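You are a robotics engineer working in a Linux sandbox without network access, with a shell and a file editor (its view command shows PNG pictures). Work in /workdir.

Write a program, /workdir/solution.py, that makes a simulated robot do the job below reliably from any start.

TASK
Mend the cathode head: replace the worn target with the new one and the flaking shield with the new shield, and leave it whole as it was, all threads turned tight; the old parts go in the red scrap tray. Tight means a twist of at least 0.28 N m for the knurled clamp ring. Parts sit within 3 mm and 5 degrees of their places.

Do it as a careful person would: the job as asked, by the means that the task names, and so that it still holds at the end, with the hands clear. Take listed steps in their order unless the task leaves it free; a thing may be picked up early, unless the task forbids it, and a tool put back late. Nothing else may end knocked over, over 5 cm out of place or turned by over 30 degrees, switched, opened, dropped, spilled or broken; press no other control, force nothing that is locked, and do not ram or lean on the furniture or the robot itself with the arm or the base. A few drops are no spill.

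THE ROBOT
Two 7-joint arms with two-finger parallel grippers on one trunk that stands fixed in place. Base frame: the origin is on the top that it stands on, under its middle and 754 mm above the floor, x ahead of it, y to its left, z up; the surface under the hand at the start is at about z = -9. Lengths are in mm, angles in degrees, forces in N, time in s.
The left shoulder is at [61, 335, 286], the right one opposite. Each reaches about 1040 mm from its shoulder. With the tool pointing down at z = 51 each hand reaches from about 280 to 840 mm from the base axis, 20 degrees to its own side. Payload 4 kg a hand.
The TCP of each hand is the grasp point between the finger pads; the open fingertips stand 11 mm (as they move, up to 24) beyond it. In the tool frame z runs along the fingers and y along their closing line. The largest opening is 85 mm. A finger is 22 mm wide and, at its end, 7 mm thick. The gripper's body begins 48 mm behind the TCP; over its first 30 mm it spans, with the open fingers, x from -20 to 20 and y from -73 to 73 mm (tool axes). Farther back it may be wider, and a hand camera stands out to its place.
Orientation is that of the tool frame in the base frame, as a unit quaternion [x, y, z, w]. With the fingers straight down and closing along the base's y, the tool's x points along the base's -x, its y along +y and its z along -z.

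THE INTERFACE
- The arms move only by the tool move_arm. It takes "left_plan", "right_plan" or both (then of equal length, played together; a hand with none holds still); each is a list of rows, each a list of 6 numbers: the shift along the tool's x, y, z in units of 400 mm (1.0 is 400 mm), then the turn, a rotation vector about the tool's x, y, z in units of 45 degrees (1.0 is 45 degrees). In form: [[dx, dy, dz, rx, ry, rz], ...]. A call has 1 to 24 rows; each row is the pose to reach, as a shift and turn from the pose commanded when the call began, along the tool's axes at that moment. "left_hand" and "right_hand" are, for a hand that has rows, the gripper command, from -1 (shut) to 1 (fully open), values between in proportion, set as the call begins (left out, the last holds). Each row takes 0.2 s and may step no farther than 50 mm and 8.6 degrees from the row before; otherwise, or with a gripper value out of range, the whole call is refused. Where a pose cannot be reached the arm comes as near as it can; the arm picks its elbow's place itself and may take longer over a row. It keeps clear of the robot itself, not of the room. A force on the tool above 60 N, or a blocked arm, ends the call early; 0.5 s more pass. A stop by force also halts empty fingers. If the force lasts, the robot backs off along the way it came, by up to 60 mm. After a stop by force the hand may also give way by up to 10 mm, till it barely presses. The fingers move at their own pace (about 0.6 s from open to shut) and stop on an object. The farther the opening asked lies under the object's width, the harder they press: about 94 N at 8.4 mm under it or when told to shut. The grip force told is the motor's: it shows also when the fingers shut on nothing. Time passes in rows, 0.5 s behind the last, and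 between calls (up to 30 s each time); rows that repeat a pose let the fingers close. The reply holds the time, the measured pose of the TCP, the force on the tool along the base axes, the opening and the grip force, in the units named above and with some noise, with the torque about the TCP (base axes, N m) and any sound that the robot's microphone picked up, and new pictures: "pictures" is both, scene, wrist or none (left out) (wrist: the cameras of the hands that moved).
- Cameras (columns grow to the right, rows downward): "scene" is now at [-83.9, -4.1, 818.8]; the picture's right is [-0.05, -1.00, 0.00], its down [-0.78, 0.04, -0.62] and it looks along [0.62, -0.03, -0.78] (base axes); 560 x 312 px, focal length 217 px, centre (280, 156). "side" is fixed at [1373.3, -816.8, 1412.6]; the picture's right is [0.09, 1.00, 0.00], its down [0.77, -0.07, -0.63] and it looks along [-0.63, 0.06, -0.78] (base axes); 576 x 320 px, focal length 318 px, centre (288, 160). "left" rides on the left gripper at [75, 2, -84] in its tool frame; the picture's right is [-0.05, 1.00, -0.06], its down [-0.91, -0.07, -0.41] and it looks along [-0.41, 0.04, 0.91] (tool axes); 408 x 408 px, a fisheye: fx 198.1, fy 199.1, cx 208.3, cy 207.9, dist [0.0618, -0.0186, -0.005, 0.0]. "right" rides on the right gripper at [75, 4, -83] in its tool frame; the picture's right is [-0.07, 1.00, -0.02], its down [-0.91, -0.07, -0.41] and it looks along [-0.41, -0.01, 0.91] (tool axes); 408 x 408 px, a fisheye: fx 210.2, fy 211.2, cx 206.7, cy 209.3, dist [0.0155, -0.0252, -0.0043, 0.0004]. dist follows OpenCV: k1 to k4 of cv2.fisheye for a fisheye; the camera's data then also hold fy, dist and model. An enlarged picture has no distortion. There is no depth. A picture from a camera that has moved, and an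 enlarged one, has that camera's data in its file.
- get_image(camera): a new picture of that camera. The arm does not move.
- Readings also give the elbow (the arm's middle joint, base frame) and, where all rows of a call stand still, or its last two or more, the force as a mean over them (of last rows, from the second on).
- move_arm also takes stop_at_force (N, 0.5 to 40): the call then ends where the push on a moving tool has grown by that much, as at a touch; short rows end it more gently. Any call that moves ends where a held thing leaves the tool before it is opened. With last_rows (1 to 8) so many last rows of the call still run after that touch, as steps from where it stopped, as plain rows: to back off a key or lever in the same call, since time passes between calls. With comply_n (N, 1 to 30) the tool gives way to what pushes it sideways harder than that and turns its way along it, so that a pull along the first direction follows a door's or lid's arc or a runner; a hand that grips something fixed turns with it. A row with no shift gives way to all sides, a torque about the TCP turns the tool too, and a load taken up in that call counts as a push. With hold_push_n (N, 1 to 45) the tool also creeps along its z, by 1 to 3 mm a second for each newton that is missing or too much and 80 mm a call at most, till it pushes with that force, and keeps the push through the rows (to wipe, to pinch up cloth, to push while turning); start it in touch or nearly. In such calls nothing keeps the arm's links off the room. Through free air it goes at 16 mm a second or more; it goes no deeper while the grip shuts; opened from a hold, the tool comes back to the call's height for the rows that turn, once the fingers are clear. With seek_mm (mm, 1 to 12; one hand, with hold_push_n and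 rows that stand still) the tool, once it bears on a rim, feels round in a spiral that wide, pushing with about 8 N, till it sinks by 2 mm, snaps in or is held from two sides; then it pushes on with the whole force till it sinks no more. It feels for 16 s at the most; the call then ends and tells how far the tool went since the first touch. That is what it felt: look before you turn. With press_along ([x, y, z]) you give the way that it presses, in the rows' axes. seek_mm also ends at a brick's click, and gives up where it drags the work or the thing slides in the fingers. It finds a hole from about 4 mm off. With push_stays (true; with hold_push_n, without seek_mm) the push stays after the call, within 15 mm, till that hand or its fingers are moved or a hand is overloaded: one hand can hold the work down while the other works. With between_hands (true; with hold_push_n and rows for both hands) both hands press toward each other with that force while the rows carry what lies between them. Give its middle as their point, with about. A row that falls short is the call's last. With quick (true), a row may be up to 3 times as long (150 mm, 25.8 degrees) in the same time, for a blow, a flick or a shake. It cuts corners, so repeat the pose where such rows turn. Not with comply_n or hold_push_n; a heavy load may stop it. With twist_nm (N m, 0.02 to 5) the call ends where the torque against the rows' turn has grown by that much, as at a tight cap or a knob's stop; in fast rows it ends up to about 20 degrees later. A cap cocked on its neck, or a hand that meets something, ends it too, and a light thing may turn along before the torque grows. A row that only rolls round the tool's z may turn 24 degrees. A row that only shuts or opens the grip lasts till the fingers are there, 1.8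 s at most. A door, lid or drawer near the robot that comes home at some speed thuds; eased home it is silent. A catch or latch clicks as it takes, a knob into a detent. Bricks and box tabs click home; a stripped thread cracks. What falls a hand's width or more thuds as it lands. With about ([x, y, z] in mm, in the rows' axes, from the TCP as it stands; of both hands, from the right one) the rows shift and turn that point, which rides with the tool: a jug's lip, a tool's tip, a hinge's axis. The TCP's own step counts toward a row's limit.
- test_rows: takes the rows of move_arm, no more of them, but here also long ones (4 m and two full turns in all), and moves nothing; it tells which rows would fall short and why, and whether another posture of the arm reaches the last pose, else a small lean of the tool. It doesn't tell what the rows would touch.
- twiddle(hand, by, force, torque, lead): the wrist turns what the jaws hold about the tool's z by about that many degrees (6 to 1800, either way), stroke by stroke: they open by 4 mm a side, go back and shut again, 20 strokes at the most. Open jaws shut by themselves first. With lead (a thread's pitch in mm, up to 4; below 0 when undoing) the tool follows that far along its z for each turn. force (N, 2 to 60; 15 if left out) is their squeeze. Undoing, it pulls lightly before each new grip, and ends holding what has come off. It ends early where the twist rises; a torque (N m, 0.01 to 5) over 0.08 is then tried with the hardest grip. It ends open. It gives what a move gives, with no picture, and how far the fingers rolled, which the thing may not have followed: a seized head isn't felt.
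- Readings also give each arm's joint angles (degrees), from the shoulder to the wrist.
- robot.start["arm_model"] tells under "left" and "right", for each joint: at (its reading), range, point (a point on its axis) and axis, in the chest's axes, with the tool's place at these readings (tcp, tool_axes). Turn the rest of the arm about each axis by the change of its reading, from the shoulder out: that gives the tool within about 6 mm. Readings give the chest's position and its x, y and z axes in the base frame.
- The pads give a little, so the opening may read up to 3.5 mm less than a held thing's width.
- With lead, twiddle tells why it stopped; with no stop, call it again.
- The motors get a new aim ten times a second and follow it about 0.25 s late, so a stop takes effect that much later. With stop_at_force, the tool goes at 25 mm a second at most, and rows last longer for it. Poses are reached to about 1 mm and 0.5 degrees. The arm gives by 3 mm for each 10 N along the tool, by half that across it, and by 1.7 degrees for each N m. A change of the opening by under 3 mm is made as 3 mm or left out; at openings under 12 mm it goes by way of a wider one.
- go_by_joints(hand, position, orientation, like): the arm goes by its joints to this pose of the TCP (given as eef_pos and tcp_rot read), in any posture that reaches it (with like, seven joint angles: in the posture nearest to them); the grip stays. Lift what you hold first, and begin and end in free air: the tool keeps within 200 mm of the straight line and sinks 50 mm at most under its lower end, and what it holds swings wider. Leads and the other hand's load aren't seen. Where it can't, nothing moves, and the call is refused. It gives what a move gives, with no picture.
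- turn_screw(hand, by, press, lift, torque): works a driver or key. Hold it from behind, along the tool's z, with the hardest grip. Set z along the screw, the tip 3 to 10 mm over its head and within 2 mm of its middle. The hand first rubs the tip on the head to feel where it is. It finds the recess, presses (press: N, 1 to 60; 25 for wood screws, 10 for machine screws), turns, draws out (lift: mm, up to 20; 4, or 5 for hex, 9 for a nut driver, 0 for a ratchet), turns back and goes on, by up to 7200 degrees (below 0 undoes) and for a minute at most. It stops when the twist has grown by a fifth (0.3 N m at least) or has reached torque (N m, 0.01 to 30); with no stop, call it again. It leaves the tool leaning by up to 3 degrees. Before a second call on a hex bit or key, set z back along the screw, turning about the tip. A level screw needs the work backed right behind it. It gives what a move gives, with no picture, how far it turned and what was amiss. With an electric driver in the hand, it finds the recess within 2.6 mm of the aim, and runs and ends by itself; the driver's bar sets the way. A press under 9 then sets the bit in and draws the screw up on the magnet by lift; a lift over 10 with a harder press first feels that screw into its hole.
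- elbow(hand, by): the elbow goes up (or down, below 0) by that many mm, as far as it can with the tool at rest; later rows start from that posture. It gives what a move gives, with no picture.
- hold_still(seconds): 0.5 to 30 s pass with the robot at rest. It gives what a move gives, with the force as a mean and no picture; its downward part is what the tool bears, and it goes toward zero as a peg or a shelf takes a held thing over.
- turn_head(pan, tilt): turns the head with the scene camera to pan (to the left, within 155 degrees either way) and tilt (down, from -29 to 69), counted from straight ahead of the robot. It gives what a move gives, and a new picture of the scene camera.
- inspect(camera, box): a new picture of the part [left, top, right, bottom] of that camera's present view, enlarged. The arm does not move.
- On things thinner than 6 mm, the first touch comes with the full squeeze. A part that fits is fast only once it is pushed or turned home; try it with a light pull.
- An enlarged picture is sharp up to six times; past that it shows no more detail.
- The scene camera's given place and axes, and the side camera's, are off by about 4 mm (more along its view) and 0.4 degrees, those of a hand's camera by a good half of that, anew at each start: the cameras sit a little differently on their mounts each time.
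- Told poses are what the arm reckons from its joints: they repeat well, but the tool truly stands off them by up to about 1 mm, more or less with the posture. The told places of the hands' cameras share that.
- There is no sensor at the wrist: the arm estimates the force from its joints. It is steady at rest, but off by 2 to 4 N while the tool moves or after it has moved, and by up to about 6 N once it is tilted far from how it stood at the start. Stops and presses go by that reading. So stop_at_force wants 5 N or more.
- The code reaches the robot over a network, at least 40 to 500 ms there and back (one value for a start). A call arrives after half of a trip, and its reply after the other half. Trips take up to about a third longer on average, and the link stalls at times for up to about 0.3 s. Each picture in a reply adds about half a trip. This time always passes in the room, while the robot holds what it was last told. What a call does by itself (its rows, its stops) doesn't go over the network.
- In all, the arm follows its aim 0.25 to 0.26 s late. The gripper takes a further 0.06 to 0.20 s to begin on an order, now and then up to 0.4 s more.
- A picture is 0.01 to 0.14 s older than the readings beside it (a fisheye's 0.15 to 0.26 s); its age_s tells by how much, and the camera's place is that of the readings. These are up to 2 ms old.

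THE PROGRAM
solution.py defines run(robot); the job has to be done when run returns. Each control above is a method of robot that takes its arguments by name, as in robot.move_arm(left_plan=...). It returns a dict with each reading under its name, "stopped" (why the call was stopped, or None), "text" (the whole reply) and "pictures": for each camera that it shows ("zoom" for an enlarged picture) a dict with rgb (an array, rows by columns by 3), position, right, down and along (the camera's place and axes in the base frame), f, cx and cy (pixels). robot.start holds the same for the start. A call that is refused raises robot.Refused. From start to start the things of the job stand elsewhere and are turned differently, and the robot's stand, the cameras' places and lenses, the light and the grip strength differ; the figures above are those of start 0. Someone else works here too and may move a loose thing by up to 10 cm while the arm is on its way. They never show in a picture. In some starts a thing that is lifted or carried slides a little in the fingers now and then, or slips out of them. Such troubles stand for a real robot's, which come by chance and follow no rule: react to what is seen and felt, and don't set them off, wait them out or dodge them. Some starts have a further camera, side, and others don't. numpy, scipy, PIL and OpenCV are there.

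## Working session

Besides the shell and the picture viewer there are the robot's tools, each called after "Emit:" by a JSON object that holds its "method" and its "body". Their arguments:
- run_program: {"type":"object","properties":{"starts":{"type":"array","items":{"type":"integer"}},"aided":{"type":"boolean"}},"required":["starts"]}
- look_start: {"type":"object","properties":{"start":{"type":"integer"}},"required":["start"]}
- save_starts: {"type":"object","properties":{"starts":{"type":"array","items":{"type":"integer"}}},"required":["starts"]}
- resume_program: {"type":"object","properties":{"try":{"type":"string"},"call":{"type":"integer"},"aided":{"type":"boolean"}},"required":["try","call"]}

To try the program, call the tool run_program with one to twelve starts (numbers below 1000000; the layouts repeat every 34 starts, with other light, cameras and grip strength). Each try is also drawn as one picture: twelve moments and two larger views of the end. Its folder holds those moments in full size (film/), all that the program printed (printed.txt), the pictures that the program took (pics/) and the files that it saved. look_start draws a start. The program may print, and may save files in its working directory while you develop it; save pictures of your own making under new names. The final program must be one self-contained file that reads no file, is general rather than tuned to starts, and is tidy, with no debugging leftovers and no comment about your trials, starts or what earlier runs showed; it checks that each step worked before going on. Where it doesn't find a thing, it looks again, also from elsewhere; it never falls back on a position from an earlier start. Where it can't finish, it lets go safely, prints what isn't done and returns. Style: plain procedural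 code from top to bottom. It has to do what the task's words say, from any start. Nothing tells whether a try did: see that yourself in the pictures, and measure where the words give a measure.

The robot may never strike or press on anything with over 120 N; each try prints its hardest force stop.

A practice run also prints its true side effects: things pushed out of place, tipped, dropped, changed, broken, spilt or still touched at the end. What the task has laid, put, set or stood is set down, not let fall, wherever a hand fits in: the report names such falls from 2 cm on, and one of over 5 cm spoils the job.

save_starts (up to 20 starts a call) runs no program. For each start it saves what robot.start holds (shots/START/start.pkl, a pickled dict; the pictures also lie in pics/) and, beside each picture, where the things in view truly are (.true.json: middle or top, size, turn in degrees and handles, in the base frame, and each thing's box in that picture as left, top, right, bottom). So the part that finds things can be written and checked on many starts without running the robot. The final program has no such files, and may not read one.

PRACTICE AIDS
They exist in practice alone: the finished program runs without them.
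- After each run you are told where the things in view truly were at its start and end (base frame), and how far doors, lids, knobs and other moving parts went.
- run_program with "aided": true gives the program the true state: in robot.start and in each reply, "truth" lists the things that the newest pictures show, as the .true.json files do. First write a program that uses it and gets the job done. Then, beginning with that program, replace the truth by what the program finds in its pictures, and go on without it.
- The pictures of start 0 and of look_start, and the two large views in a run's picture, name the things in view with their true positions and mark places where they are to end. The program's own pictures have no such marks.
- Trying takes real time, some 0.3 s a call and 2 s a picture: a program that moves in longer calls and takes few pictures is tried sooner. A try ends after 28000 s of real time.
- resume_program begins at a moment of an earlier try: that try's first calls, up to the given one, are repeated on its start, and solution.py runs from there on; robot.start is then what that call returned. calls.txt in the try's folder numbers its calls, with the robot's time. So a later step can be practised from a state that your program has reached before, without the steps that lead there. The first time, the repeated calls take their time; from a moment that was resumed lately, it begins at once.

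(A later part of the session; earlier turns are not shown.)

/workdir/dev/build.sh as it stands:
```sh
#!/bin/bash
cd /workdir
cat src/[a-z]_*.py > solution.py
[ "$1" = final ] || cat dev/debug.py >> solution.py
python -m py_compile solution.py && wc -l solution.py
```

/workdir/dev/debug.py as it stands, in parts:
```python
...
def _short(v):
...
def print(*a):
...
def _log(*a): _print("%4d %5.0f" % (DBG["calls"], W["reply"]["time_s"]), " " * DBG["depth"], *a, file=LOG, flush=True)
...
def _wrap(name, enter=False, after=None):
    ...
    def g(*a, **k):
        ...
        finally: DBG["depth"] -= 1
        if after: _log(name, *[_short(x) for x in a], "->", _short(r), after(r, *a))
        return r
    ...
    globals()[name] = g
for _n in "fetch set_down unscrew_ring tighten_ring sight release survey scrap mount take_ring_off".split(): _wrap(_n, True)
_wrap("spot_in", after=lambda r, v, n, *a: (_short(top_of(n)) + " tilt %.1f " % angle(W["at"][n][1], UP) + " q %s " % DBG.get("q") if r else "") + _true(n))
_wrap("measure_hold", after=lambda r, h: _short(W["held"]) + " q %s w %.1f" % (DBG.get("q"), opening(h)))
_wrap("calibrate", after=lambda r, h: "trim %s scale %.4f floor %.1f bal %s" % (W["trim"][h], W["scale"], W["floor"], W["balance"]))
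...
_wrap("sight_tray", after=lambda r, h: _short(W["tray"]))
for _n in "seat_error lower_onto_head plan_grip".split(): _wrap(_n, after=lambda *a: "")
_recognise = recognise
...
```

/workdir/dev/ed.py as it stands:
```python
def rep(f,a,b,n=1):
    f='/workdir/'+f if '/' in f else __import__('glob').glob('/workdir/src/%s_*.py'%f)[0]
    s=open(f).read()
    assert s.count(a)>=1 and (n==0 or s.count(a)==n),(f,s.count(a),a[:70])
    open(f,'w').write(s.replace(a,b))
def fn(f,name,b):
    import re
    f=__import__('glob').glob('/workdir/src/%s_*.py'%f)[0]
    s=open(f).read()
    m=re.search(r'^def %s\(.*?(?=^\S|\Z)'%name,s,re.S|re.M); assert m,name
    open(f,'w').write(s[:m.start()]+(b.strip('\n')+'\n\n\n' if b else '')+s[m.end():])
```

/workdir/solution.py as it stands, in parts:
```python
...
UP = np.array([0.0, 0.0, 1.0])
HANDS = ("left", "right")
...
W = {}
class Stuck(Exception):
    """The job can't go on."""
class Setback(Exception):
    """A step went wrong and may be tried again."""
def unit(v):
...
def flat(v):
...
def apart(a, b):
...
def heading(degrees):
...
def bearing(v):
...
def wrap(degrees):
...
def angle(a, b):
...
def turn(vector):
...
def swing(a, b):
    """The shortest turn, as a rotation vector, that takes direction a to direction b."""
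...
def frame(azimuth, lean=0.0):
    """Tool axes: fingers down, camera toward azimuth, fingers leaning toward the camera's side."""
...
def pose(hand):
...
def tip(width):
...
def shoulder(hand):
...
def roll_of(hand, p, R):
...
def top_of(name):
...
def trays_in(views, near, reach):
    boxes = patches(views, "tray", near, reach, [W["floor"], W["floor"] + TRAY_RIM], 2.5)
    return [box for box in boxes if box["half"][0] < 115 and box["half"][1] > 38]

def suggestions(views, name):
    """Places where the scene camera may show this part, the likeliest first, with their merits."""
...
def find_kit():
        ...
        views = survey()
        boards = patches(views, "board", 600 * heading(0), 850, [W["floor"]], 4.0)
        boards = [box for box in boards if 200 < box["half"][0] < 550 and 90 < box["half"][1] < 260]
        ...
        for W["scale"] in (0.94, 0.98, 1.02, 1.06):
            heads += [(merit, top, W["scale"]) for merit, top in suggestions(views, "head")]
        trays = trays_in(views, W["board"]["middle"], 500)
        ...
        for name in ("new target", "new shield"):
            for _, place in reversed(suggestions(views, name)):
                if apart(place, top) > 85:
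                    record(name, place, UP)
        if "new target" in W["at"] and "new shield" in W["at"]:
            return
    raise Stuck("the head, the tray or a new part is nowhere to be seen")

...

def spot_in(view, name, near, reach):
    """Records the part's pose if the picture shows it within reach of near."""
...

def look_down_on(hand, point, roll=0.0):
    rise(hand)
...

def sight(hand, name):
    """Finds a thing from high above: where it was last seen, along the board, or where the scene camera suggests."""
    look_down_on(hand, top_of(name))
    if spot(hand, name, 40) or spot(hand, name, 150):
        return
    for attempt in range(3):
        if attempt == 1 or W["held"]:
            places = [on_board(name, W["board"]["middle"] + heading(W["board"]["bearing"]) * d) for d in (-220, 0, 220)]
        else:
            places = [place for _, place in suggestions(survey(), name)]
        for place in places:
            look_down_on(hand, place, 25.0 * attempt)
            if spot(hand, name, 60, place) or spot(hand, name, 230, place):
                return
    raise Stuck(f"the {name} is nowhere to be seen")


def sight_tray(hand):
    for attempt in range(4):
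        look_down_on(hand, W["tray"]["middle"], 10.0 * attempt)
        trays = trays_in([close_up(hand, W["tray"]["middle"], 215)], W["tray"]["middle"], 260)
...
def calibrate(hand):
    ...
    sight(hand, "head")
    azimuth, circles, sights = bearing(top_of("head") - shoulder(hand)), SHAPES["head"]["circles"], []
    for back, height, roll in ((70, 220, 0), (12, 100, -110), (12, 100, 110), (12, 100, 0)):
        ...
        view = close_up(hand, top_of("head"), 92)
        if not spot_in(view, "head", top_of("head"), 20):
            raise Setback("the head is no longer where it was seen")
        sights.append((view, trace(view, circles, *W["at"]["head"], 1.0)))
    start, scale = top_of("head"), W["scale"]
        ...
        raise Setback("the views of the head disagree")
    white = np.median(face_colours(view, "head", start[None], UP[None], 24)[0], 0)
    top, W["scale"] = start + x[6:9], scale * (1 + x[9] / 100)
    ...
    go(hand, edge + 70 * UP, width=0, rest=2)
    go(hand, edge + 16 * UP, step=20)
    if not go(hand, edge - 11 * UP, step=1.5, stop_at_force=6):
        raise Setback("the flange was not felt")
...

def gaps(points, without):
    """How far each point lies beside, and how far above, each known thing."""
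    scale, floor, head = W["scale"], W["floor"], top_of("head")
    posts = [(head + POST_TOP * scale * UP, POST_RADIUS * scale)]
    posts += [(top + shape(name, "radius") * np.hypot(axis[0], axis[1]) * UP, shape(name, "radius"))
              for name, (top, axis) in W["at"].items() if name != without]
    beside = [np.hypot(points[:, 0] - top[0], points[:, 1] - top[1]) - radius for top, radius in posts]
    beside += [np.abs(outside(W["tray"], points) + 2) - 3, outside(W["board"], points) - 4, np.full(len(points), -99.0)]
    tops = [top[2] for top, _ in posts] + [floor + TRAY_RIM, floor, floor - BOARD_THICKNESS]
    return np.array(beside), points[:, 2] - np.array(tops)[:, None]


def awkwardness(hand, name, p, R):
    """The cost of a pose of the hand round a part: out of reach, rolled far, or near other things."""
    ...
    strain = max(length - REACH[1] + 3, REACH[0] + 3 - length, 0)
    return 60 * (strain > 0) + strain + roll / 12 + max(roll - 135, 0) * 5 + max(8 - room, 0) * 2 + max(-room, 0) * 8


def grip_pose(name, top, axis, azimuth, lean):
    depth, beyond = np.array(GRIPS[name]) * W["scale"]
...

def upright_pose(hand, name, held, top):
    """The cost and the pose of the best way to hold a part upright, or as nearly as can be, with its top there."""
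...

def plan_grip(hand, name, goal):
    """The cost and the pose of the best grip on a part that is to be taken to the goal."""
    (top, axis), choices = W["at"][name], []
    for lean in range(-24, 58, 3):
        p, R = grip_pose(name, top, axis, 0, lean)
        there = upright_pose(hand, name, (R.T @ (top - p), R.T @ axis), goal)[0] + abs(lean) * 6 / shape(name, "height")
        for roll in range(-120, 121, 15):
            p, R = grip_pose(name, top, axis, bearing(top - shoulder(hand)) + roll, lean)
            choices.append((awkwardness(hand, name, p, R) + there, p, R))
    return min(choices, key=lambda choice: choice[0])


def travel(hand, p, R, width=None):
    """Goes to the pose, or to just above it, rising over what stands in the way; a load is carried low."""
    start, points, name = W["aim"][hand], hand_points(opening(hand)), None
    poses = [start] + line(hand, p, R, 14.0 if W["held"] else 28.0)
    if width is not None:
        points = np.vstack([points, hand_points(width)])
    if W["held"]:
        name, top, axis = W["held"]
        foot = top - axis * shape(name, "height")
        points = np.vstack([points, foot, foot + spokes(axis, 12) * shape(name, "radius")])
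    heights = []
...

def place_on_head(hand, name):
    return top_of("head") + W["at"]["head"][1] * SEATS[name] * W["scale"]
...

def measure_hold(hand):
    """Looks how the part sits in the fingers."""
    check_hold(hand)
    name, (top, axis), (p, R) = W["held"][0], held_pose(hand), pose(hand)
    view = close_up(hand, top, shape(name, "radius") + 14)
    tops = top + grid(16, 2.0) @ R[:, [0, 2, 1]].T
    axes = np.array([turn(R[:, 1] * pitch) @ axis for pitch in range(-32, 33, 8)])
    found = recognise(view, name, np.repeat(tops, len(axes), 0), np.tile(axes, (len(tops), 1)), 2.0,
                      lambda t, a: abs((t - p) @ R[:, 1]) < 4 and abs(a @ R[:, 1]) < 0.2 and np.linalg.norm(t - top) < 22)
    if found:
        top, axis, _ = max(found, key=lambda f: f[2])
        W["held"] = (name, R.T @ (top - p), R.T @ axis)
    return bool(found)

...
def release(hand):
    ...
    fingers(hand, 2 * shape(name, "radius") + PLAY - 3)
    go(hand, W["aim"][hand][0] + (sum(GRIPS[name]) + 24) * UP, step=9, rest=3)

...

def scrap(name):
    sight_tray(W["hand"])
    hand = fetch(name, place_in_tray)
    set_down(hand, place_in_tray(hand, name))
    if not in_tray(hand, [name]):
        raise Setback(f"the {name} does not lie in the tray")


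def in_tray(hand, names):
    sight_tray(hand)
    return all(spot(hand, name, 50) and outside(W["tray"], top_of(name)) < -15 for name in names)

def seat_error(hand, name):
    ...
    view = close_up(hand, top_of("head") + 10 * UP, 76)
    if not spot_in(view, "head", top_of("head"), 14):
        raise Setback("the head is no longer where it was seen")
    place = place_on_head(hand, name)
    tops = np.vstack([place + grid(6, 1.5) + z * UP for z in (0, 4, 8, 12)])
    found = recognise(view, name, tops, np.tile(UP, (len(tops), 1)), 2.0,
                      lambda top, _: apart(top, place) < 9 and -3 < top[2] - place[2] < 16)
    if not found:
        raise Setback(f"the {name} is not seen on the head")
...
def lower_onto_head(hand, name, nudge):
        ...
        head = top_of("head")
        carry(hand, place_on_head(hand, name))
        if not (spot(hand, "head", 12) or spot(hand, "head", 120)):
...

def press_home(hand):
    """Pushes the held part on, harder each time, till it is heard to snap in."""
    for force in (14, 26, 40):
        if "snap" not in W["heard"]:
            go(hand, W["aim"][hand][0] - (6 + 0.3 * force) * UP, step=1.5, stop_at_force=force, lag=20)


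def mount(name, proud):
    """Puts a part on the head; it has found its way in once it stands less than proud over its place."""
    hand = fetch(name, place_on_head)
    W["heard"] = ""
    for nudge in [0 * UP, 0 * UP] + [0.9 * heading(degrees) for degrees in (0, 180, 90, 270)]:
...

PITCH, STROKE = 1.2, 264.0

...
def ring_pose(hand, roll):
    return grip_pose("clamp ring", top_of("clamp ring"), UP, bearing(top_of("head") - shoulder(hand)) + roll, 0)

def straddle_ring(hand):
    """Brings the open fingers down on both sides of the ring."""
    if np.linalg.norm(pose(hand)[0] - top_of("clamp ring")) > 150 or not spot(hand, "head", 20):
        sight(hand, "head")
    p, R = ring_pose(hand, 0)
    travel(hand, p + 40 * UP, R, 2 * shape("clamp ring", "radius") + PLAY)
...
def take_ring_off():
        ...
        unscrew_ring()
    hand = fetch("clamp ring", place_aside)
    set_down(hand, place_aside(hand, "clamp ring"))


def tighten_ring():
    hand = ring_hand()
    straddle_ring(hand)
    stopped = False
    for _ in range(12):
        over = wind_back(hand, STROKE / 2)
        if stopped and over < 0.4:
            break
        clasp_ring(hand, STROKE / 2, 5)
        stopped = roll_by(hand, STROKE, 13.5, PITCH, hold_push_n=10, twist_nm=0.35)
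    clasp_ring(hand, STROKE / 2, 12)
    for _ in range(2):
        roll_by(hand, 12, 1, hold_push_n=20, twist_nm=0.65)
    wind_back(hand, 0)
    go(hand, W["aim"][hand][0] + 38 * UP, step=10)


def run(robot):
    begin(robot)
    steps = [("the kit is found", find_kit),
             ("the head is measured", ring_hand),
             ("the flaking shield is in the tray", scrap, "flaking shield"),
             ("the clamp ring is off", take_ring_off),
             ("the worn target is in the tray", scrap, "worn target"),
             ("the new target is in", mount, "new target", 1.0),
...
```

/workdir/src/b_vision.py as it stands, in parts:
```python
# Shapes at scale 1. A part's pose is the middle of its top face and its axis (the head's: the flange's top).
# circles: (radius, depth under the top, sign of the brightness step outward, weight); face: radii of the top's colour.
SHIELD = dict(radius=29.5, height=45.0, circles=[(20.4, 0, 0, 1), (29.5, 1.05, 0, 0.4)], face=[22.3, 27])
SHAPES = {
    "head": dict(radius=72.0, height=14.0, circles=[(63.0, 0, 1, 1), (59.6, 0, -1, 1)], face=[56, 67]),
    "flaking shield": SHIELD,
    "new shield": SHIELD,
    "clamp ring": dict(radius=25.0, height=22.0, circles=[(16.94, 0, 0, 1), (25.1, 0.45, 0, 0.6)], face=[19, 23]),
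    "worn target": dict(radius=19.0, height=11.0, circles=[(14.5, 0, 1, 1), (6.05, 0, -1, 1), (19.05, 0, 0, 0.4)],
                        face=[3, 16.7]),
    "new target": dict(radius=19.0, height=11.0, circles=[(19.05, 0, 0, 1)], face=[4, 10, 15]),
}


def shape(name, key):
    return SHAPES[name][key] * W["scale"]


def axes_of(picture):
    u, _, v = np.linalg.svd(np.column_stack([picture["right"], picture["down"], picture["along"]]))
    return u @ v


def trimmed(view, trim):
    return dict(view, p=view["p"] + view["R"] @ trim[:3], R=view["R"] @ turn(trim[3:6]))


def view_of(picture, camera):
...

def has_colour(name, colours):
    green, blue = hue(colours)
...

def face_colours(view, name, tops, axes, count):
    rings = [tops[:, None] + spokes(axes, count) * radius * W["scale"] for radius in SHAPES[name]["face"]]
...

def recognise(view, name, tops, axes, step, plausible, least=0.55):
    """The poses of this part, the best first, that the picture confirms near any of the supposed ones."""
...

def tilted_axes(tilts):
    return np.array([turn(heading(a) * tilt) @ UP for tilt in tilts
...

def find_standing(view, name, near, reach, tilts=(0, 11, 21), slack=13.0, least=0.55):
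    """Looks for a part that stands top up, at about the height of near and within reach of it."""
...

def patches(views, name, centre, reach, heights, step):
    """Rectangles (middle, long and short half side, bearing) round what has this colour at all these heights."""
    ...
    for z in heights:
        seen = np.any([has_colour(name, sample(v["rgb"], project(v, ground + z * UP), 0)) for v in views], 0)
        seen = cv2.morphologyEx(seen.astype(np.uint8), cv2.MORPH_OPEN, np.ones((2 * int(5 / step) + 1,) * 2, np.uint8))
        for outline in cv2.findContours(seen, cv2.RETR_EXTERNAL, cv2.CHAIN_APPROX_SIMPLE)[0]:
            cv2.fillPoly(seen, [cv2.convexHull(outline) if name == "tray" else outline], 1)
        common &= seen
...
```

```bash
cd /workdir && cp -r src old/src_016 && python - <<'E'
exec(open('dev/ed.py').read())
s=open('src/b_vision.py').read()
i=s.index('def shape(')
s='''# Shapes at scale 1. A part's pose is the middle of its top face and its axis (the head's: the flange's top).
# Faces, the top one and then the foot: colour, the radii at which it is read, and the circles that are seen there.
# A circle: radius, depth under the face, sign of the brightness step outward (0: either), weight.
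SHIELD_TOP, SHIELD_FOOT = [(20.4, 0, 0, 1), (29.5, 1.05, 0, 0.4)], [(27.3, 0, 0, 1), (29.5, 0, 0, 1)]
TARGET_FOOT = ("copper", [4, 10, 15], [(19.05, 0, 0, 1)])
SHAPES = {
    "head": dict(radius=72.0, height=14.0, faces=[("steel", [56, 67], [(63.0, 0, 1, 1), (59.6, 0, -1, 1)])]),
    "flaking shield": dict(radius=29.5, height=45.0, faces=[("gold", [22.3, 27], SHIELD_TOP),
                                                            ("gold", [24, 28], SHIELD_FOOT)]),
    "new shield": dict(radius=29.5, height=45.0, faces=[("steel", [22.3, 27], SHIELD_TOP),
                                                        ("steel", [24, 28], SHIELD_FOOT)]),
    "clamp ring": dict(radius=25.0, height=22.0, faces=[("gold", [19, 23], [(16.94, 0, 0, 1), (25.1, 0.45, 0, 0.6)]),
                                                        ("gold", [22, 23.5], [(21.5, 0, 0, 1), (25.1, 0.45, 0, 1)])]),
    "worn target": dict(radius=19.0, height=11.0, faces=[
        ("gold", [3, 16.7], [(14.5, 0, 1, 1), (6.05, 0, -1, 1), (19.05, 0, 0, 0.4)]), TARGET_FOOT]),
    "new target": dict(radius=19.0, height=11.0, faces=[("gold", [4, 10, 15], [(19.05, 0, 0, 1)]), TARGET_FOOT]),
}


'''+s[i:]
open('src/b_vision.py','w').write(s)
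fn('b','shape','''
def shape(name, key):
    return SHAPES[name][key] * W["scale"]


def middle_of(name, top, axis):
    return top - axis * shape(name, "height") / 2


def half_height(name, axis):
    """How far a part with this axis reaches above and below its middle."""
    return shape(name, "radius") * np.hypot(axis[0], axis[1]) + shape(name, "height") * abs(axis[2]) / 2
''')
fn('b','has_colour','''
def has_colour(colour, pixels):
    red = pixels[..., 0] + 1
    green, blue = pixels[..., 1] / red, pixels[..., 2] / red
    if colour == "red":
        return (green < 0.5) & (blue < 0.55) & (blue > 0.6 * green) & (red > 25)
    if colour == "blue":
        return (green > 1.15) & (blue > 1.35)
    if colour == "steel":
        return (abs(green - 1.05) < 0.19) & (abs(blue - 1.08) < 0.28) & (red > 30)
    if colour == "copper":
        return (abs(green - 0.48) < 0.17) & (blue < 0.8 * green) & (red > 25)
    return (abs(green - 0.8) < 0.22) & (blue < 0.62 * green) & (red > 25)
''')
fn('b','hue','')
fn('b','face_colours','''
def face_pixels(view, face, middles, normals, count):
    rings = [middles[:, None] + spokes(normals, count) * radius * W["scale"] for radius in face[1]]
    pixels = project(view, np.concatenate(rings, 1))
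    return np.concatenate([sample(view["rgb"], pixels[k:k + 30000], 0) for k in range(0, len(pixels), 30000)])


def colour_share(view, face, middles, normals, count):
    return has_colour(face[0], face_pixels(view, face, middles, normals, count)).mean(1) if len(middles) else np.zeros(0)
''')
fn('b','recognise','''
def recognise(view, name, guess, shifts, axes, step, least=0.55):
    """The poses of a part that the picture confirms, the best first: near the guess so shifted, with these axes."""
    share, tilt_spread = (0.3, 0.3) if name == "head" else (0.65, 10.0)
    found = []
    for face, sign in zip(SHAPES[name]["faces"], (1, -1)):
        depth = shape(name, "height") * (sign < 0)
        middles = guess[0] - depth * guess[1] + shifts
        normals = sign * axes[sign * axes @ unit(view["p"] - middles.mean(0)) > 0.25]
        if not len(normals):
            continue
        middles = middles[colour_share(view, face, middles, unit(normals.mean(0))[None], 5) > 0.17]
        middles, normals = np.repeat(middles, len(normals), 0), np.tile(normals, (len(middles), 1))
        keep = colour_share(view, face, middles, normals, 5) > 0.6 * share
        for middle, normal in likeliest(view, face[2], middles[keep], normals[keep], step, 8) if keep.any() else []:
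            middle, normal, quality = fit(view, face[2], middle, normal, 1.3 * step, tilt_spread)
            if quality > least and colour_share(view, face, middle[None], normal[None], 24)[0] > share:
                found.append((middle + sign * depth * normal, sign * normal, quality))
    return sorted(found, key=lambda f: angle(f[1], guess[1]) / 900 - f[2])
''')
fn('b','tilted_axes','''
def cone(axis, spread):
    """Directions about 12 degrees apart, all round the axis and up to this far from it."""
    return np.array([turn(side * tilt) @ axis for tilt in np.arange(0, spread + 1, 12.0)
                     for side in spokes(axis, int(1.5 + 28 * np.sin(np.radians(tilt))))])
''')
fn('b','find_standing','')
rep('b','def patches(views, name,','def patches(views, colour,')
rep('b','has_colour(name, sample','has_colour(colour, sample')
rep('b','if name == "tray" else','if colour == "red" else')
rep('c','patches(views, "tray"','patches(views, "red"')
rep('c','patches(views, "board"','patches(views, "blue"')
fn('c','suggestions','''
def likeliest_place(views, name):
    """Where the scene camera most likely shows this part standing, as (merit, top), in a list of one or none."""
    near, axes = on_board(name, W["board"]["middle"]), cone(UP, 0 if name == "head" else 12)
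    places = [(quality - max(outside(W["board"], top), 0) / 700, top) for view in views
              for top, axis, quality in recognise(view, name, (near, UP), grid(520, 3.0), axes, 3.0, 0.4)
              if abs(top[2] - near[2]) < 30 and axis[2] > 0.85 and (name == "head" or apart(top, top_of("head")) > 85)]
    return sorted(places, key=lambda place: -place[0])[:1]
''')
rep('c','in suggestions(views, "head")','in likeliest_place(views, "head")')
rep('c','''            for _, place in reversed(suggestions(views, name)):
                if apart(place, top) > 85:
                    record(name, place, UP)
        if "new target" in W["at"] and "new shield" in W["at"]:
            return
    raise Stuck("the head, the tray or a new part is nowhere to be seen")''','''            for _, place in likeliest_place(views, name):
                record(name, place, UP)
        return
    raise Stuck("the head or the scrap tray is nowhere to be seen")''')
fn('c','spot_in','''
def spot_in(view, name, guess, reach, spread=24):
    """Records the part's pose if the picture shows it within reach of the guess, tilted from it by spread at most."""
    slack = 6 + 0.03 * np.linalg.norm(guess[0] - view["p"]) + 22 * (W["hand"] not in W["trim"])
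    if name == "head":
        found = [f for f in recognise(view, name, guess, grid(reach, 3.0), UP[None], 3.0, 0.3)
                 if -slack < f[0][2] - on_board(name, f[0])[2] < slack + 12]
    else:
        step, least = (2.5, 0.55) if reach < 60 else (3.0, 0.62)
        found = [f for f in recognise(view, name, guess, grid(reach, step), cone(guess[1], spread), step, least)
                 if may_lie(name, f[0], f[1], slack)]
    if found:
        record(name, *found[0][:2])
    return bool(found)
''')
rep('c','def spot_in(','''def may_lie(name, top, axis, slack):
    """Whether a part could rest so: on something, and not inside the post or another part."""
    middle, head = middle_of(name, top, axis), top_of("head")
    over = middle[2] - half_height(name, axis) - W["floor"]
    highest = 58 if apart(middle, head) < 45 else 20 if apart(middle, head) < 95 or outside(W["tray"], middle) < 15 else 0
    lowest = 44 * W["scale"] if "target" in name and apart(middle, head) < 20 else -BOARD_THICKNESS - slack
    others = [middle_of(other, *W["at"][other]) for other in set(W["at"]) - W["mounted"] - {name, "head"}]
    return lowest - 9 * (axis[2] > 0) < over < highest + slack and all(np.linalg.norm(middle - m) > 18 for m in others)


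def spot_in(''')
fn('c','spot','''
def spot(hand, name, reach):
    view = close_up(hand, middle_of(name, *W["at"][name]), reach + shape(name, "radius") + shape(name, "height") / 3)
    return spot_in(view, name, W["at"][name], reach)
''')
fn('c','look_down_on','''
def look_down_on(hand, point, side=0):
    """Aims the hand's camera at the point from high up: from above it, or aslant from one side or the other."""
    rise(hand)
    outward = bearing(point - shoulder(hand))
    aside = heading(outward + side * (135 if apart(point, shoulder(hand)) > 420 else 45)) * 300 * abs(side)
    p = high_over(hand, point + aside - 50 * heading(outward))
    R = frame(bearing(p - shoulder(hand)))
    for _ in range(3):
        R = turn(swing(R[:, 2], unit(point - p - R @ W["mount"][hand][0]))) @ R
    go(hand, p, R, rest=3)
''')
fn('c','sight','''
def sight(hand, name):
    """Finds a thing from high up: where it was last seen, or else lying any way up, anywhere on or round the board."""
    board, places = W["board"], []
    if name in W["at"]:
        look_down_on(hand, top_of(name))
        if spot(hand, name, 40) or spot(hand, name, 130):
            return
        places = [flat(top_of(name))]
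    places += [board["middle"] + along * heading(board["bearing"]) + across * heading(board["bearing"] + 90)
               for along in (0, -240, 240) for across in (0, -240, 240)]
    for place in sorted(places, key=lambda place: apart(place, places[0])):
        guess = (on_board(name, place) + shape(name, "height") / 2 * (name != "head") * UP, UP)
        for side in (0, 1, -1):
            look_down_on(hand, guess[0], side)
            if spot_in(close_up(hand, guess[0], 165 + shape(name, "radius")), name, guess, 175, 180):
                spot(hand, name, 20)
                return
    raise Stuck(f"the {name} is nowhere to be seen")
''')
rep('c','look_down_on(hand, W["tray"]["middle"], 10.0 * attempt)','look_down_on(hand, W["tray"]["middle"], side)')
rep('c','''    for attempt in range(4):
        look_down_on(hand, W["tray"]''','''    for side in (0, 0, 1, -1):
        look_down_on(hand, W["tray"]''')
rep('c','azimuth, circles, sights = bearing(top_of("head") - shoulder(hand)), SHAPES["head"]["circles"], []','azimuth, flange, sights = bearing(top_of("head") - shoulder(hand)), SHAPES["head"]["faces"][0], []')
rep('c','spot_in(view, "head", top_of("head"), 20)','spot_in(view, "head", W["at"]["head"], 20)')
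rep('c','trace(view, circles, *W','trace(view, flange[2], *W')
rep('c','face_colours(view, "head",','face_pixels(view, flange,')
rep('c','''    go(hand, edge + 16 * UP, step=20)
    if not go(hand, edge - 11 * UP, step=1.5, stop_at_force=6):''','''    go(hand, edge + 24 * UP, step=20)
    if not go(hand, edge - 26 * UP, step=2, stop_at_force=6):''')

# planning
fn('d','gaps','''
def gaps(points, without):
    """How far each point lies beside, and how far above, each known thing; the last two are the board and the bench."""
    floor = W["floor"]
    posts = [(top_of("head") + POST_TOP * W["scale"] * UP, POST_RADIUS * W["scale"])]
    posts += [(middle_of(name, top, axis) + half_height(name, axis) * UP,
               np.hypot(shape(name, "radius"), shape(name, "height") * np.hypot(axis[0], axis[1]) / 2))
              for name, (top, axis) in W["at"].items() if name != without]
    beside = [np.hypot(points[:, 0] - top[0], points[:, 1] - top[1]) - radius for top, radius in posts]
    beside += [np.abs(outside(W["tray"], points) + 2) - 3, outside(W["board"], points) - 4, np.full(len(points), -99.0)]
    tops = [top[2] for top, _ in posts] + [floor + TRAY_RIM, floor, floor - BOARD_THICKNESS]
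    return np.array(beside), points[:, 2] - np.array(tops)[:, None]
''')
rep('d','max(roll - 135, 0) * 5','max(roll - 135, 0) + max(roll - 165, 0) * 5')
fn('d','grip_pose','''
def grip_pose(name, top, axis, R):
    """The pose, turned from R as little as may be, in which the fingers close across a part."""
    depth, beyond = np.array(GRIPS[name]) * W["scale"]
    half, middle = shape(name, "height") / 2, middle_of(name, top, axis)
    R = turn(swing(R[:, 1], unit(R[:, 1] - axis * (axis @ R[:, 1])))) @ R
    end_on, side_on = -axis @ R[:, 2], abs(axis @ R[:, 0])
    tips = middle + axis * (half - depth) * np.clip(2 * end_on, -1, 1) + max(beyond, 9 * side_on) * R[:, 2]
    if abs(end_on) > 0.5:
        near_end = axis * np.sign(end_on)
        tips = tips + near_end * max(3.7 + 11 * side_on - half - (tips - middle) @ near_end, 0)
    return tips - tip(2 * shape(name, "radius")) * R[:, 2], R


def pitch_of(axis):
    """How far the hand leans from a part's axis, which is given in the tool's axes."""
    return float(np.degrees(np.arctan2(axis[0], -axis[2])))


def tilt_cost(name, goal, tilt):
    """The cost of letting a part go while it is tilted by so much. On the board it may be turned up in two goes."""
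    if tilt < 0.5:
        return 0.0
    if goal == "head":
        return 200 + tilt
    if goal == "tray":
        return 2 + min(tilt, 180 - tilt, abs(tilt - 90) + 8) * shape(name, "height") / 25
    if tilt < np.degrees(np.arctan2(2 * shape(name, "radius"), shape(name, "height"))) - 22:
        return 2 + 0.4 * tilt
    return 50 + 2 * abs(tilt - 90) if abs(tilt - 90) < 6 else 200 + tilt
''')
fn('d','upright_pose','''
def plan_placing(hand, name, held, goal, top):
    """The cost and the pose of the best way to put a held part where its top would be if it stood upright."""
    pitch, best = pitch_of(held[1]), (np.inf,)
    upright = turn(swing(turn([0, pitch, 0]) @ held[1], -UP)) @ turn([0, pitch, 0])
    leans = [lean for lean in [wrap(pitch + 90 * k) for k in range(4)] + list(range(-35, 56, 5)) if -36 <= lean <= 58]
    for cost, lean, roll in sorted((tilt_cost(name, goal, abs(wrap(pitch - lean))) + abs(roll) / 12, lean, roll)
                                   for lean in leans for roll in range(-120, 121, 15)):
        if cost < best[0]:
            R = frame(bearing(top - shoulder(hand)) + roll, lean - pitch) @ upright
            p = top + (half_height(name, R @ held[1]) - shape(name, "height")) * UP - R @ middle_of(name, *held)
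            cost += awkwardness(hand, name, p + 5 * (lean != wrap(pitch)) * UP, R) - abs(roll) / 12
            best = min(best, (cost, p, R), key=lambda choice: choice[0])
    return best
''')
fn('d','plan_grip','''
def plan_grip(hand, name, goal):
    """The cost and the pose of the best grip on a part that is to go on the head, in the tray or on the board."""
    (top, axis), place, onward, choices = W["at"][name], place_for(hand, name, goal), {}, []
    for lean in range(-33, 58, 3):
        for roll in range(-165, 166, 15):
            p, R = grip_pose(name, top, axis, frame(bearing(top - shoulder(hand)) + roll, lean))
            choices.append((awkwardness(hand, name, p, R) + abs(lean) / 20, p, R))
    best = (np.inf,)
    for cost, p, R in sorted(choices, key=lambda choice: choice[0]):
        pitch = 3 * round(pitch_of(R.T @ axis) / 3)
        cost += min(abs(pitch) * 5 / shape(name, "height"), 20)
        if cost < best[0]:
            if pitch not in onward:
                onward[pitch] = plan_placing(hand, name, (R.T @ (top - p), R.T @ axis), goal, place)[0]
            best = min(best, (cost + onward[pitch], p, R), key=lambda choice: choice[0])
    return best
''')
rep('d','''        foot = top - axis * shape(name, "height")
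        points = np.vstack([points, foot, foot + spokes(axis, 12) * shape(name, "radius")])''','''        rim = top + np.vstack([spokes(axis, 12), np.zeros(3)]) * shape(name, "radius")
        points = np.vstack([points, rim, rim - axis * shape(name, "height")])''')
fn('d','place_on_head','''
def seat_of(name):
    return top_of("head") + W["at"]["head"][1] * SEATS[name] * W["scale"]


def place_for(hand, name, goal):
    return seat_of(name) if goal == "head" else place_in_tray(hand, name) if goal == "tray" else place_aside(hand, name)
''')

fn('e','measure_hold','''
def measure_hold(hand):
    """Looks how the part sits in the fingers."""
    check_hold(hand)
    name, guess, (p, R) = W["held"][0], held_pose(hand), pose(hand)
    view = close_up(hand, guess[0], shape(name, "radius") + (14 if guess[1][2] > 0 else 45))
    axes = np.array([turn(R[:, 1] * pitch) @ guess[1] for pitch in range(-40, 41, 8)])
    for top, axis, _ in recognise(view, name, guess, grid(18, 2.0) @ R[:, [0, 2, 1]].T, axes, 2.0, 0.5):
        if abs((top - p) @ R[:, 1]) < 4 and abs(axis @ R[:, 1]) < 0.2 and np.linalg.norm(top - guess[0]) < 25:
            W["held"] = (name, R.T @ (top - p), R.T @ axis)
            return True
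    return False
''')
fn('e','fetch','''
def clear_of(name, p, R, margin):
    """From a grip on the part, the place above it where the fingertips clear it by this margin."""
    lowest = p[2] + (hand_points(2 * shape(name, "radius")) @ R[2]).min()
    highest = middle_of(name, *W["at"][name])[2] + half_height(name, W["at"][name][1])
    return p + unit(UP - R[:, 1] * R[2, 1]) * (highest - lowest + margin)


def locate(name):
    """Looks where a part is now, unless it is on the head and the hand is just there."""
    if name not in W["mounted"]:
        sight(W["hand"], name)
    elif np.linalg.norm(pose(W["hand"])[0] - top_of(name)) > 150 or not spot(W["hand"], "head", 12):
        sight(W["hand"], "head")


def choose_hand(name, goal):
    return min((plan_grip(hand, name, goal)[0] + 25 * (hand != W["hand"]), hand) for hand in HANDS)


def fetch(hand, name, goal):
    """Takes hold of a part, in a grip that suits where it is to go, and lifts it clear."""
    width = 2 * shape(name, "radius")
    if hand != W["hand"]:
        use(hand)
        locate(name)
    for _ in range(5):
        (top, axis), (_, p, R) = W["at"][name], plan_grip(hand, name, goal)
        travel(hand, clear_of(name, p, R, 22), R, width + PLAY)
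        if not spot(hand, name, 16):
            locate(name)
        elif np.linalg.norm(top_of(name) - top) < 7 and angle(W["at"][name][1], axis) < 4:
            break
    else:
        raise Setback(f"the {name} could not be made out from close by")
    top, axis = W["at"][name]
    p, R = grip_pose(name, top, UP if angle(axis, UP) < 2.5 else axis, R)
    go(hand, clear_of(name, p, R, 5), R, step=8)
    if ease(hand, p, R, step=4, stop_at_force=8) and np.linalg.norm(pose(hand)[0] - p) > 2.5:
        raise Setback(f"the fingers met something on the way to the {name}")
    fingers(hand, width - (7.5 if "shield" in name else 5.0))
    p, R = pose(hand)
    W["held"] = (name, R.T @ (top - p) * [1, 0, 1], R.T @ axis)
    check_hold(hand)
    if name in W["mounted"]:
        draw_off(hand, name)
    else:
        go(hand, W["aim"][hand][0] + 16 * UP, step=8, rest=2)
    measure_hold(hand)
''')
rep('e','''go(hand, W["aim"][hand][0] + (sum(GRIPS[name]) + 24) * UP, step=9, rest=3)''','''go(hand, clear_of(name, *W["aim"][hand], 24), step=9, rest=3)''')
fn('e','carry','''
def carry(hand, goal, place):
    """Brings the held part over its place. Gives the pose in which it would stand there."""
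    for _ in range(3):
        name, *held = W["held"]
        _, p, R = plan_placing(hand, name, held, goal, place)
        stopped = travel(hand, p, R)
        measure_hold(hand)
        if not stopped and np.linalg.norm(W["held"][1] - held[0]) < 2 and angle(W["held"][2], held[1]) < 2:
            break
    return p, R
''')
fn('e','set_down','''
def move_part(name, goal):
    """Takes a part to the tray or to a free place on the board, lowers it till it is felt to stand, and lets go."""
    hand = choose_hand(name, goal)[1]
    fetch(hand, name, goal)
    set_down(hand, goal)


def set_down(hand, goal):
    p, R = carry(hand, goal, place_for(hand, W["held"][0], goal))
    go(hand, p - 18 * UP, R, step=2.5, stop_at_force=6)
    check_hold(hand)
    release(hand)
''')
fn('e','scrap','''
def scrap(name):
    """Puts an old part in the tray, and looks that it lies there."""
    for _ in range(4):
        sight_tray(W["hand"])
        locate(name)
        if in_tray(name):
            return
        move_part(name, "tray")
    raise Stuck(f"the {name} won't stay in the tray")
''')
fn('e','in_tray','')
rep('e','def scrap(','''def in_tray(name):
    middle = middle_of(name, *W["at"][name])
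    over = middle[2] - half_height(name, W["at"][name][1]) - W["floor"]
    return outside(W["tray"], middle) < -8 and over < TRAY_RIM - 5


def scrap(''')
rep('e','spot_in(view, "head", top_of("head"), 14)','spot_in(view, "head", W["at"]["head"], 14)')
rep('e','''    place = place_on_head(hand, name)
    tops = np.vstack([place + grid(6, 1.5) + z * UP for z in (0, 4, 8, 12)])
    found = recognise(view, name, tops, np.tile(UP, (len(tops), 1)), 2.0,
                      lambda top, _: apart(top, place) < 9 and -3 < top[2] - place[2] < 16)
''','''    place, shifts = seat_of(name), np.vstack([grid(6, 1.5) + z * UP for z in (0, 4, 8, 12)])
    found = [f for f in recognise(view, name, (place, UP), shifts, UP[None], 2.0)
             if apart(f[0], place) < 9 and -3 < f[0][2] - place[2] < 16]
''')
rep('e','carry(hand, place_on_head(hand, name))','carry(hand, "head", seat_of(name))')
rep('e','place_on_head(hand, name)','seat_of(name)')
fn('e','press_home','''
def press_home(hand):
    """Pushes the held part on, harder each time and at last rocking it, till it is heard to snap in."""
    for force, rock in ((14, 0), (28, 0), (45, 0), (45, 1.5)):
        if "snap" not in W["heard"]:
            p, R = W["aim"][hand]
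            poses = [(p, turn(rock * heading(45 * k)) @ R) for k in range(9)] + [(p, R)]
            play(hand, poses, hold_push_n=force, press_along=(-R[2]).tolist())
''')
rep('e','''    hand = fetch(name, place_on_head)
''','''    for _ in range(5):
        locate(name)
        cost, hand = choose_hand(name, "head")
        if cost < 60 and angle(W["at"][name][1], UP) < 40:
            break
        move_part(name, "board")
    fetch(hand, name, "head")
''')
rep('f','''UP, bearing(top_of("head") - shoulder(hand)) + roll, 0)''','''UP, frame(bearing(top_of("head") - shoulder(hand)) + roll))''')
rep('f','''    if np.linalg.norm(pose(hand)[0] - top_of("clamp ring")) > 150 or not spot(hand, "head", 20):
        sight(hand, "head")
''','''    locate("clamp ring")
''')
rep('f','''    hand = fetch("clamp ring", place_aside)
    set_down(hand, place_aside(hand, "clamp ring"))
''','''    locate("clamp ring")
    move_part("clamp ring", "board")
''')
fn('f','tighten_ring','''
def tighten_ring():
    """Runs the ring down till it stops, then twists it, with the head pressed down, till it turns no farther."""
    hand = ring_hand()
    straddle_ring(hand)
    stopped = False
    for _ in range(14):
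        if wind_back(hand, STROKE / 2) < 0.6 and stopped:
            break
        clasp_ring(hand, STROKE / 2, 5)
        stopped = roll_by(hand, STROKE, 13.5, PITCH, hold_push_n=10, twist_nm=0.35)
    else:
        raise Stuck("the clamp ring does not run down its thread")
    for _ in range(5):
        clasp_ring(hand, STROKE / 2, 12)
        stopped = roll_by(hand, 20, 1, hold_push_n=20, twist_nm=TWIST)
        turned = STROKE / 2 - roll_of(hand, *pose(hand))
        wind_back(hand, STROKE / 2)
        if stopped and turned < 5:
            break
    else:
        print("The clamp ring is down, but its last twist could not be confirmed.")
    go(hand, W["aim"][hand][0] + 38 * UP, step=10)
''')
rep('f','PITCH, STROKE = 1.2, 264.0','PITCH, STROKE, TWIST = 1.0, 264.0, 0.65')
rep('dev/debug.py','fetch set_down','fetch set_down move_part')
rep('dev/debug.py','_log(name, *[_short(x) for x in a], "->"','_log(name, *[_short(x[0] if isinstance(x, tuple) else x) for x in a], "->"')
E
dev/build.sh; python -m pyflakes solution.py 2>/dev/null | head
```

```text
1224 solution.py
```

Emit:
{"method": "run_program", "body": {"starts": [0,12,13,24], "aided": true}}

```text
start 0: the program ran to its end; ended at 676 s after 351 calls; force stops 0; side effects: none; picture: runs/017_start0/film.png
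truly, at the start (base frame, mm): cathode head middle [712.0, -75.0, 19.0], turned -6.0 degrees; new target middle [488.0, -87.0, 4.0], turned -89.0 degrees; knurled clamp ring middle [712.0, -75.0, 41.0], turned -6.0 degrees; new shield middle [549.0, -220.0, 13.0], turned -23.0 degrees; worn target middle [712.0, -75.0, 43.0], turned -6.0 degrees; flaking shield middle [712.0, -75.0, 35.0], turned -6.0 degrees; scrap tray top [892.0, -109.0, 3.0], turned 180.0 degrees; blue lab t-shirt middle [205.0, -58.0, 34.0], its own corners (two of the hem, then the upper outer ends) [[299.0, -61.0, -6.0], [192.0, -76.0, -8.0], [300.0, 61.0, 2.0], [267.0, -125.0, -8.0]], the middle of its top edge [99.0, -13.0, -5.0], 12% lying open; sputter leaflet middle [760.0, 205.0, 114.0], turned -7.0 degrees; sputter head kit board middle [714.0, -42.0, -5.0], turned -7.0 degrees
truly, at the end (base frame, mm): cathode head middle [713.0, -74.0, 19.0], turned -6.0 degrees; new target middle [713.0, -74.0, 43.0], turned -95.0 degrees; knurled clamp ring middle [713.0, -74.0, 41.0], turned -16.0 degrees; new shield middle [713.0, -74.0, 35.0], turned -5.0 degrees; worn target middle [857.0, -129.0, 8.0], turned 22.0 degrees; flaking shield middle [914.0, -100.0, 25.0], turned -12.0 degrees; scrap tray top [893.0, -108.0, 3.0], turned 180.0 degrees
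Trying again: the clamp ring is not in the fingers
Trying again: the worn target is not in the fingers
Trying again: the new target is not in the fingers
Trying again: the new shield does not sit in its place
Trying again: the new shield does not sit in its place
Trying again: the new shield does not sit in its place

start 12: the program ran to its end; ended at 497 s after 259 calls; force stops 0; side effects: none; picture: runs/017_start12/film.png
truly, at the start (base frame, mm): cathode head middle [706.0, -94.0, 24.0], turned -33.0 degrees; new target middle [458.0, -232.0, 3.0], turned -176.0 degrees; knurled clamp ring middle [706.0, -94.0, 47.0], turned -33.0 degrees; new shield middle [660.0, -276.0, 23.0], turned -75.0 degrees; worn target middle [706.0, -94.0, 50.0], turned -33.0 degrees; flaking shield middle [706.0, -94.0, 40.0], turned -33.0 degrees; scrap tray top [882.0, -218.0, 5.0], turned 169.0 degrees; sputter leaflet middle [668.0, 155.0, 129.0], turned -14.0 degrees; sputter head kit board middle [711.0, -129.0, -3.0], turned -13.0 degrees; blue lab t-shirt middle [204.0, -75.0, 37.0], its own corners (two of the hem, then the upper outer ends) [[297.0, -87.0, -3.0], [189.0, -91.0, -5.0], [310.0, 34.0, 5.0], [258.0, -148.0, -6.0]], the middle of its top edge [103.0, -19.0, -2.0], 12% lying open
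truly, at the end (base frame, mm): cathode head middle [707.0, -94.0, 24.0], turned -33.0 degrees; new target middle [707.0, -94.0, 50.0], turned -154.0 degrees; knurled clamp ring middle [707.0, -94.0, 47.0], turned -90.0 degrees; new shield middle [707.0, -94.0, 40.0], turned -61.0 degrees; worn target middle [914.0, -241.0, 11.0], turned -77.0 degrees; flaking shield middle [847.0, -215.0, 29.0], turned -71.0 degrees; scrap tray top [882.0, -218.0, 5.0], turned 169.0 degrees

start 13: the program ran to its end; ended at 485 s after 256 calls; force stops 0; side effects: none; picture: runs/017_start13/film.png
truly, at the start (base frame, mm): cathode head middle [335.0, -310.0, 21.0], turned -103.0 degrees; new target middle [169.0, -302.0, -2.0], turned 94.0 degrees; knurled clamp ring middle [335.0, -310.0, 43.0], turned -103.0 degrees; new shield middle [199.0, -157.0, 19.0], turned -2.0 degrees; worn target middle [335.0, -310.0, 45.0], turned -103.0 degrees; flaking shield middle [335.0, -310.0, 36.0], turned -103.0 degrees; scrap tray top [364.0, -508.0, 4.0], turned 95.0 degrees; red scrap tray middle [364.0, -508.0, 10.0], turned 95.0 degrees; sputter leaflet middle [638.0, -308.0, 132.0], turned -84.0 degrees; sputter head kit board middle [374.0, -306.0, -4.0], turned -84.0 degrees; blue lab t-shirt middle [266.0, 192.0, 36.0], its own corners (two of the hem, then the upper outer ends) [[284.0, 100.0, -4.0], [246.0, 201.0, -6.0], [402.0, 125.0, 4.0], [214.0, 118.0, -7.0]], the middle of its top edge [287.0, 306.0, -3.0], 12% lying open
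truly, at the end (base frame, mm): cathode head middle [335.0, -310.0, 21.0], turned -102.0 degrees; new target middle [335.0, -309.0, 45.0], turned 85.0 degrees; knurled clamp ring middle [335.0, -310.0, 43.0], turned -153.0 degrees; new shield middle [335.0, -310.0, 36.0], turned -62.0 degrees; worn target middle [343.0, -462.0, 9.0], turned -147.0 degrees; flaking shield middle [379.0, -550.0, 26.0], turned -142.0 degrees; scrap tray top [365.0, -508.0, 4.0], turned 95.0 degrees

start 24: the program ran to its end; ended at 493 s after 246 calls; force stops 0; side effects: none; picture: runs/017_start24/film.png
truly, at the start (base frame, mm): cathode head middle [672.0, -89.0, 22.0], turned -3.0 degrees; new target middle [484.0, -5.0, 5.0], turned 67.0 degrees; knurled clamp ring middle [672.0, -89.0, 46.0], turned -3.0 degrees; new shield middle [461.0, -187.0, 22.0], turned -5.0 degrees; worn target middle [672.0, -89.0, 48.0], turned -3.0 degrees; flaking shield middle [672.0, -89.0, 39.0], turned -3.0 degrees; scrap tray top [894.0, -123.0, 4.0], turned -103.0 degrees; sputter leaflet middle [708.0, 220.0, 132.0], turned -7.0 degrees; blue lab t-shirt middle [182.0, -52.0, 35.0], its own corners (two of the hem, then the upper outer ends) [[277.0, -55.0, -5.0], [170.0, -70.0, -7.0], [278.0, 66.0, 3.0], [244.0, -120.0, -7.0]], the middle of its top edge [76.0, -7.0, -4.0], 12% lying open; sputter head kit board middle [692.0, -55.0, -4.0], turned -7.0 degrees
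truly, at the end (base frame, mm): cathode head middle [673.0, -89.0, 22.0], turned -3.0 degrees; new target middle [673.0, -89.0, 48.0], turned 51.0 degrees; knurled clamp ring middle [673.0, -89.0, 46.0], turned -120.0 degrees; new shield middle [673.0, -89.0, 39.0], turned 13.0 degrees; worn target middle [862.0, -171.0, 10.0], turned -58.0 degrees; flaking shield middle [913.0, -88.0, 28.0], turned -9.0 degrees; scrap tray top [895.0, -123.0, 4.0], turned -103.0 degrees
```

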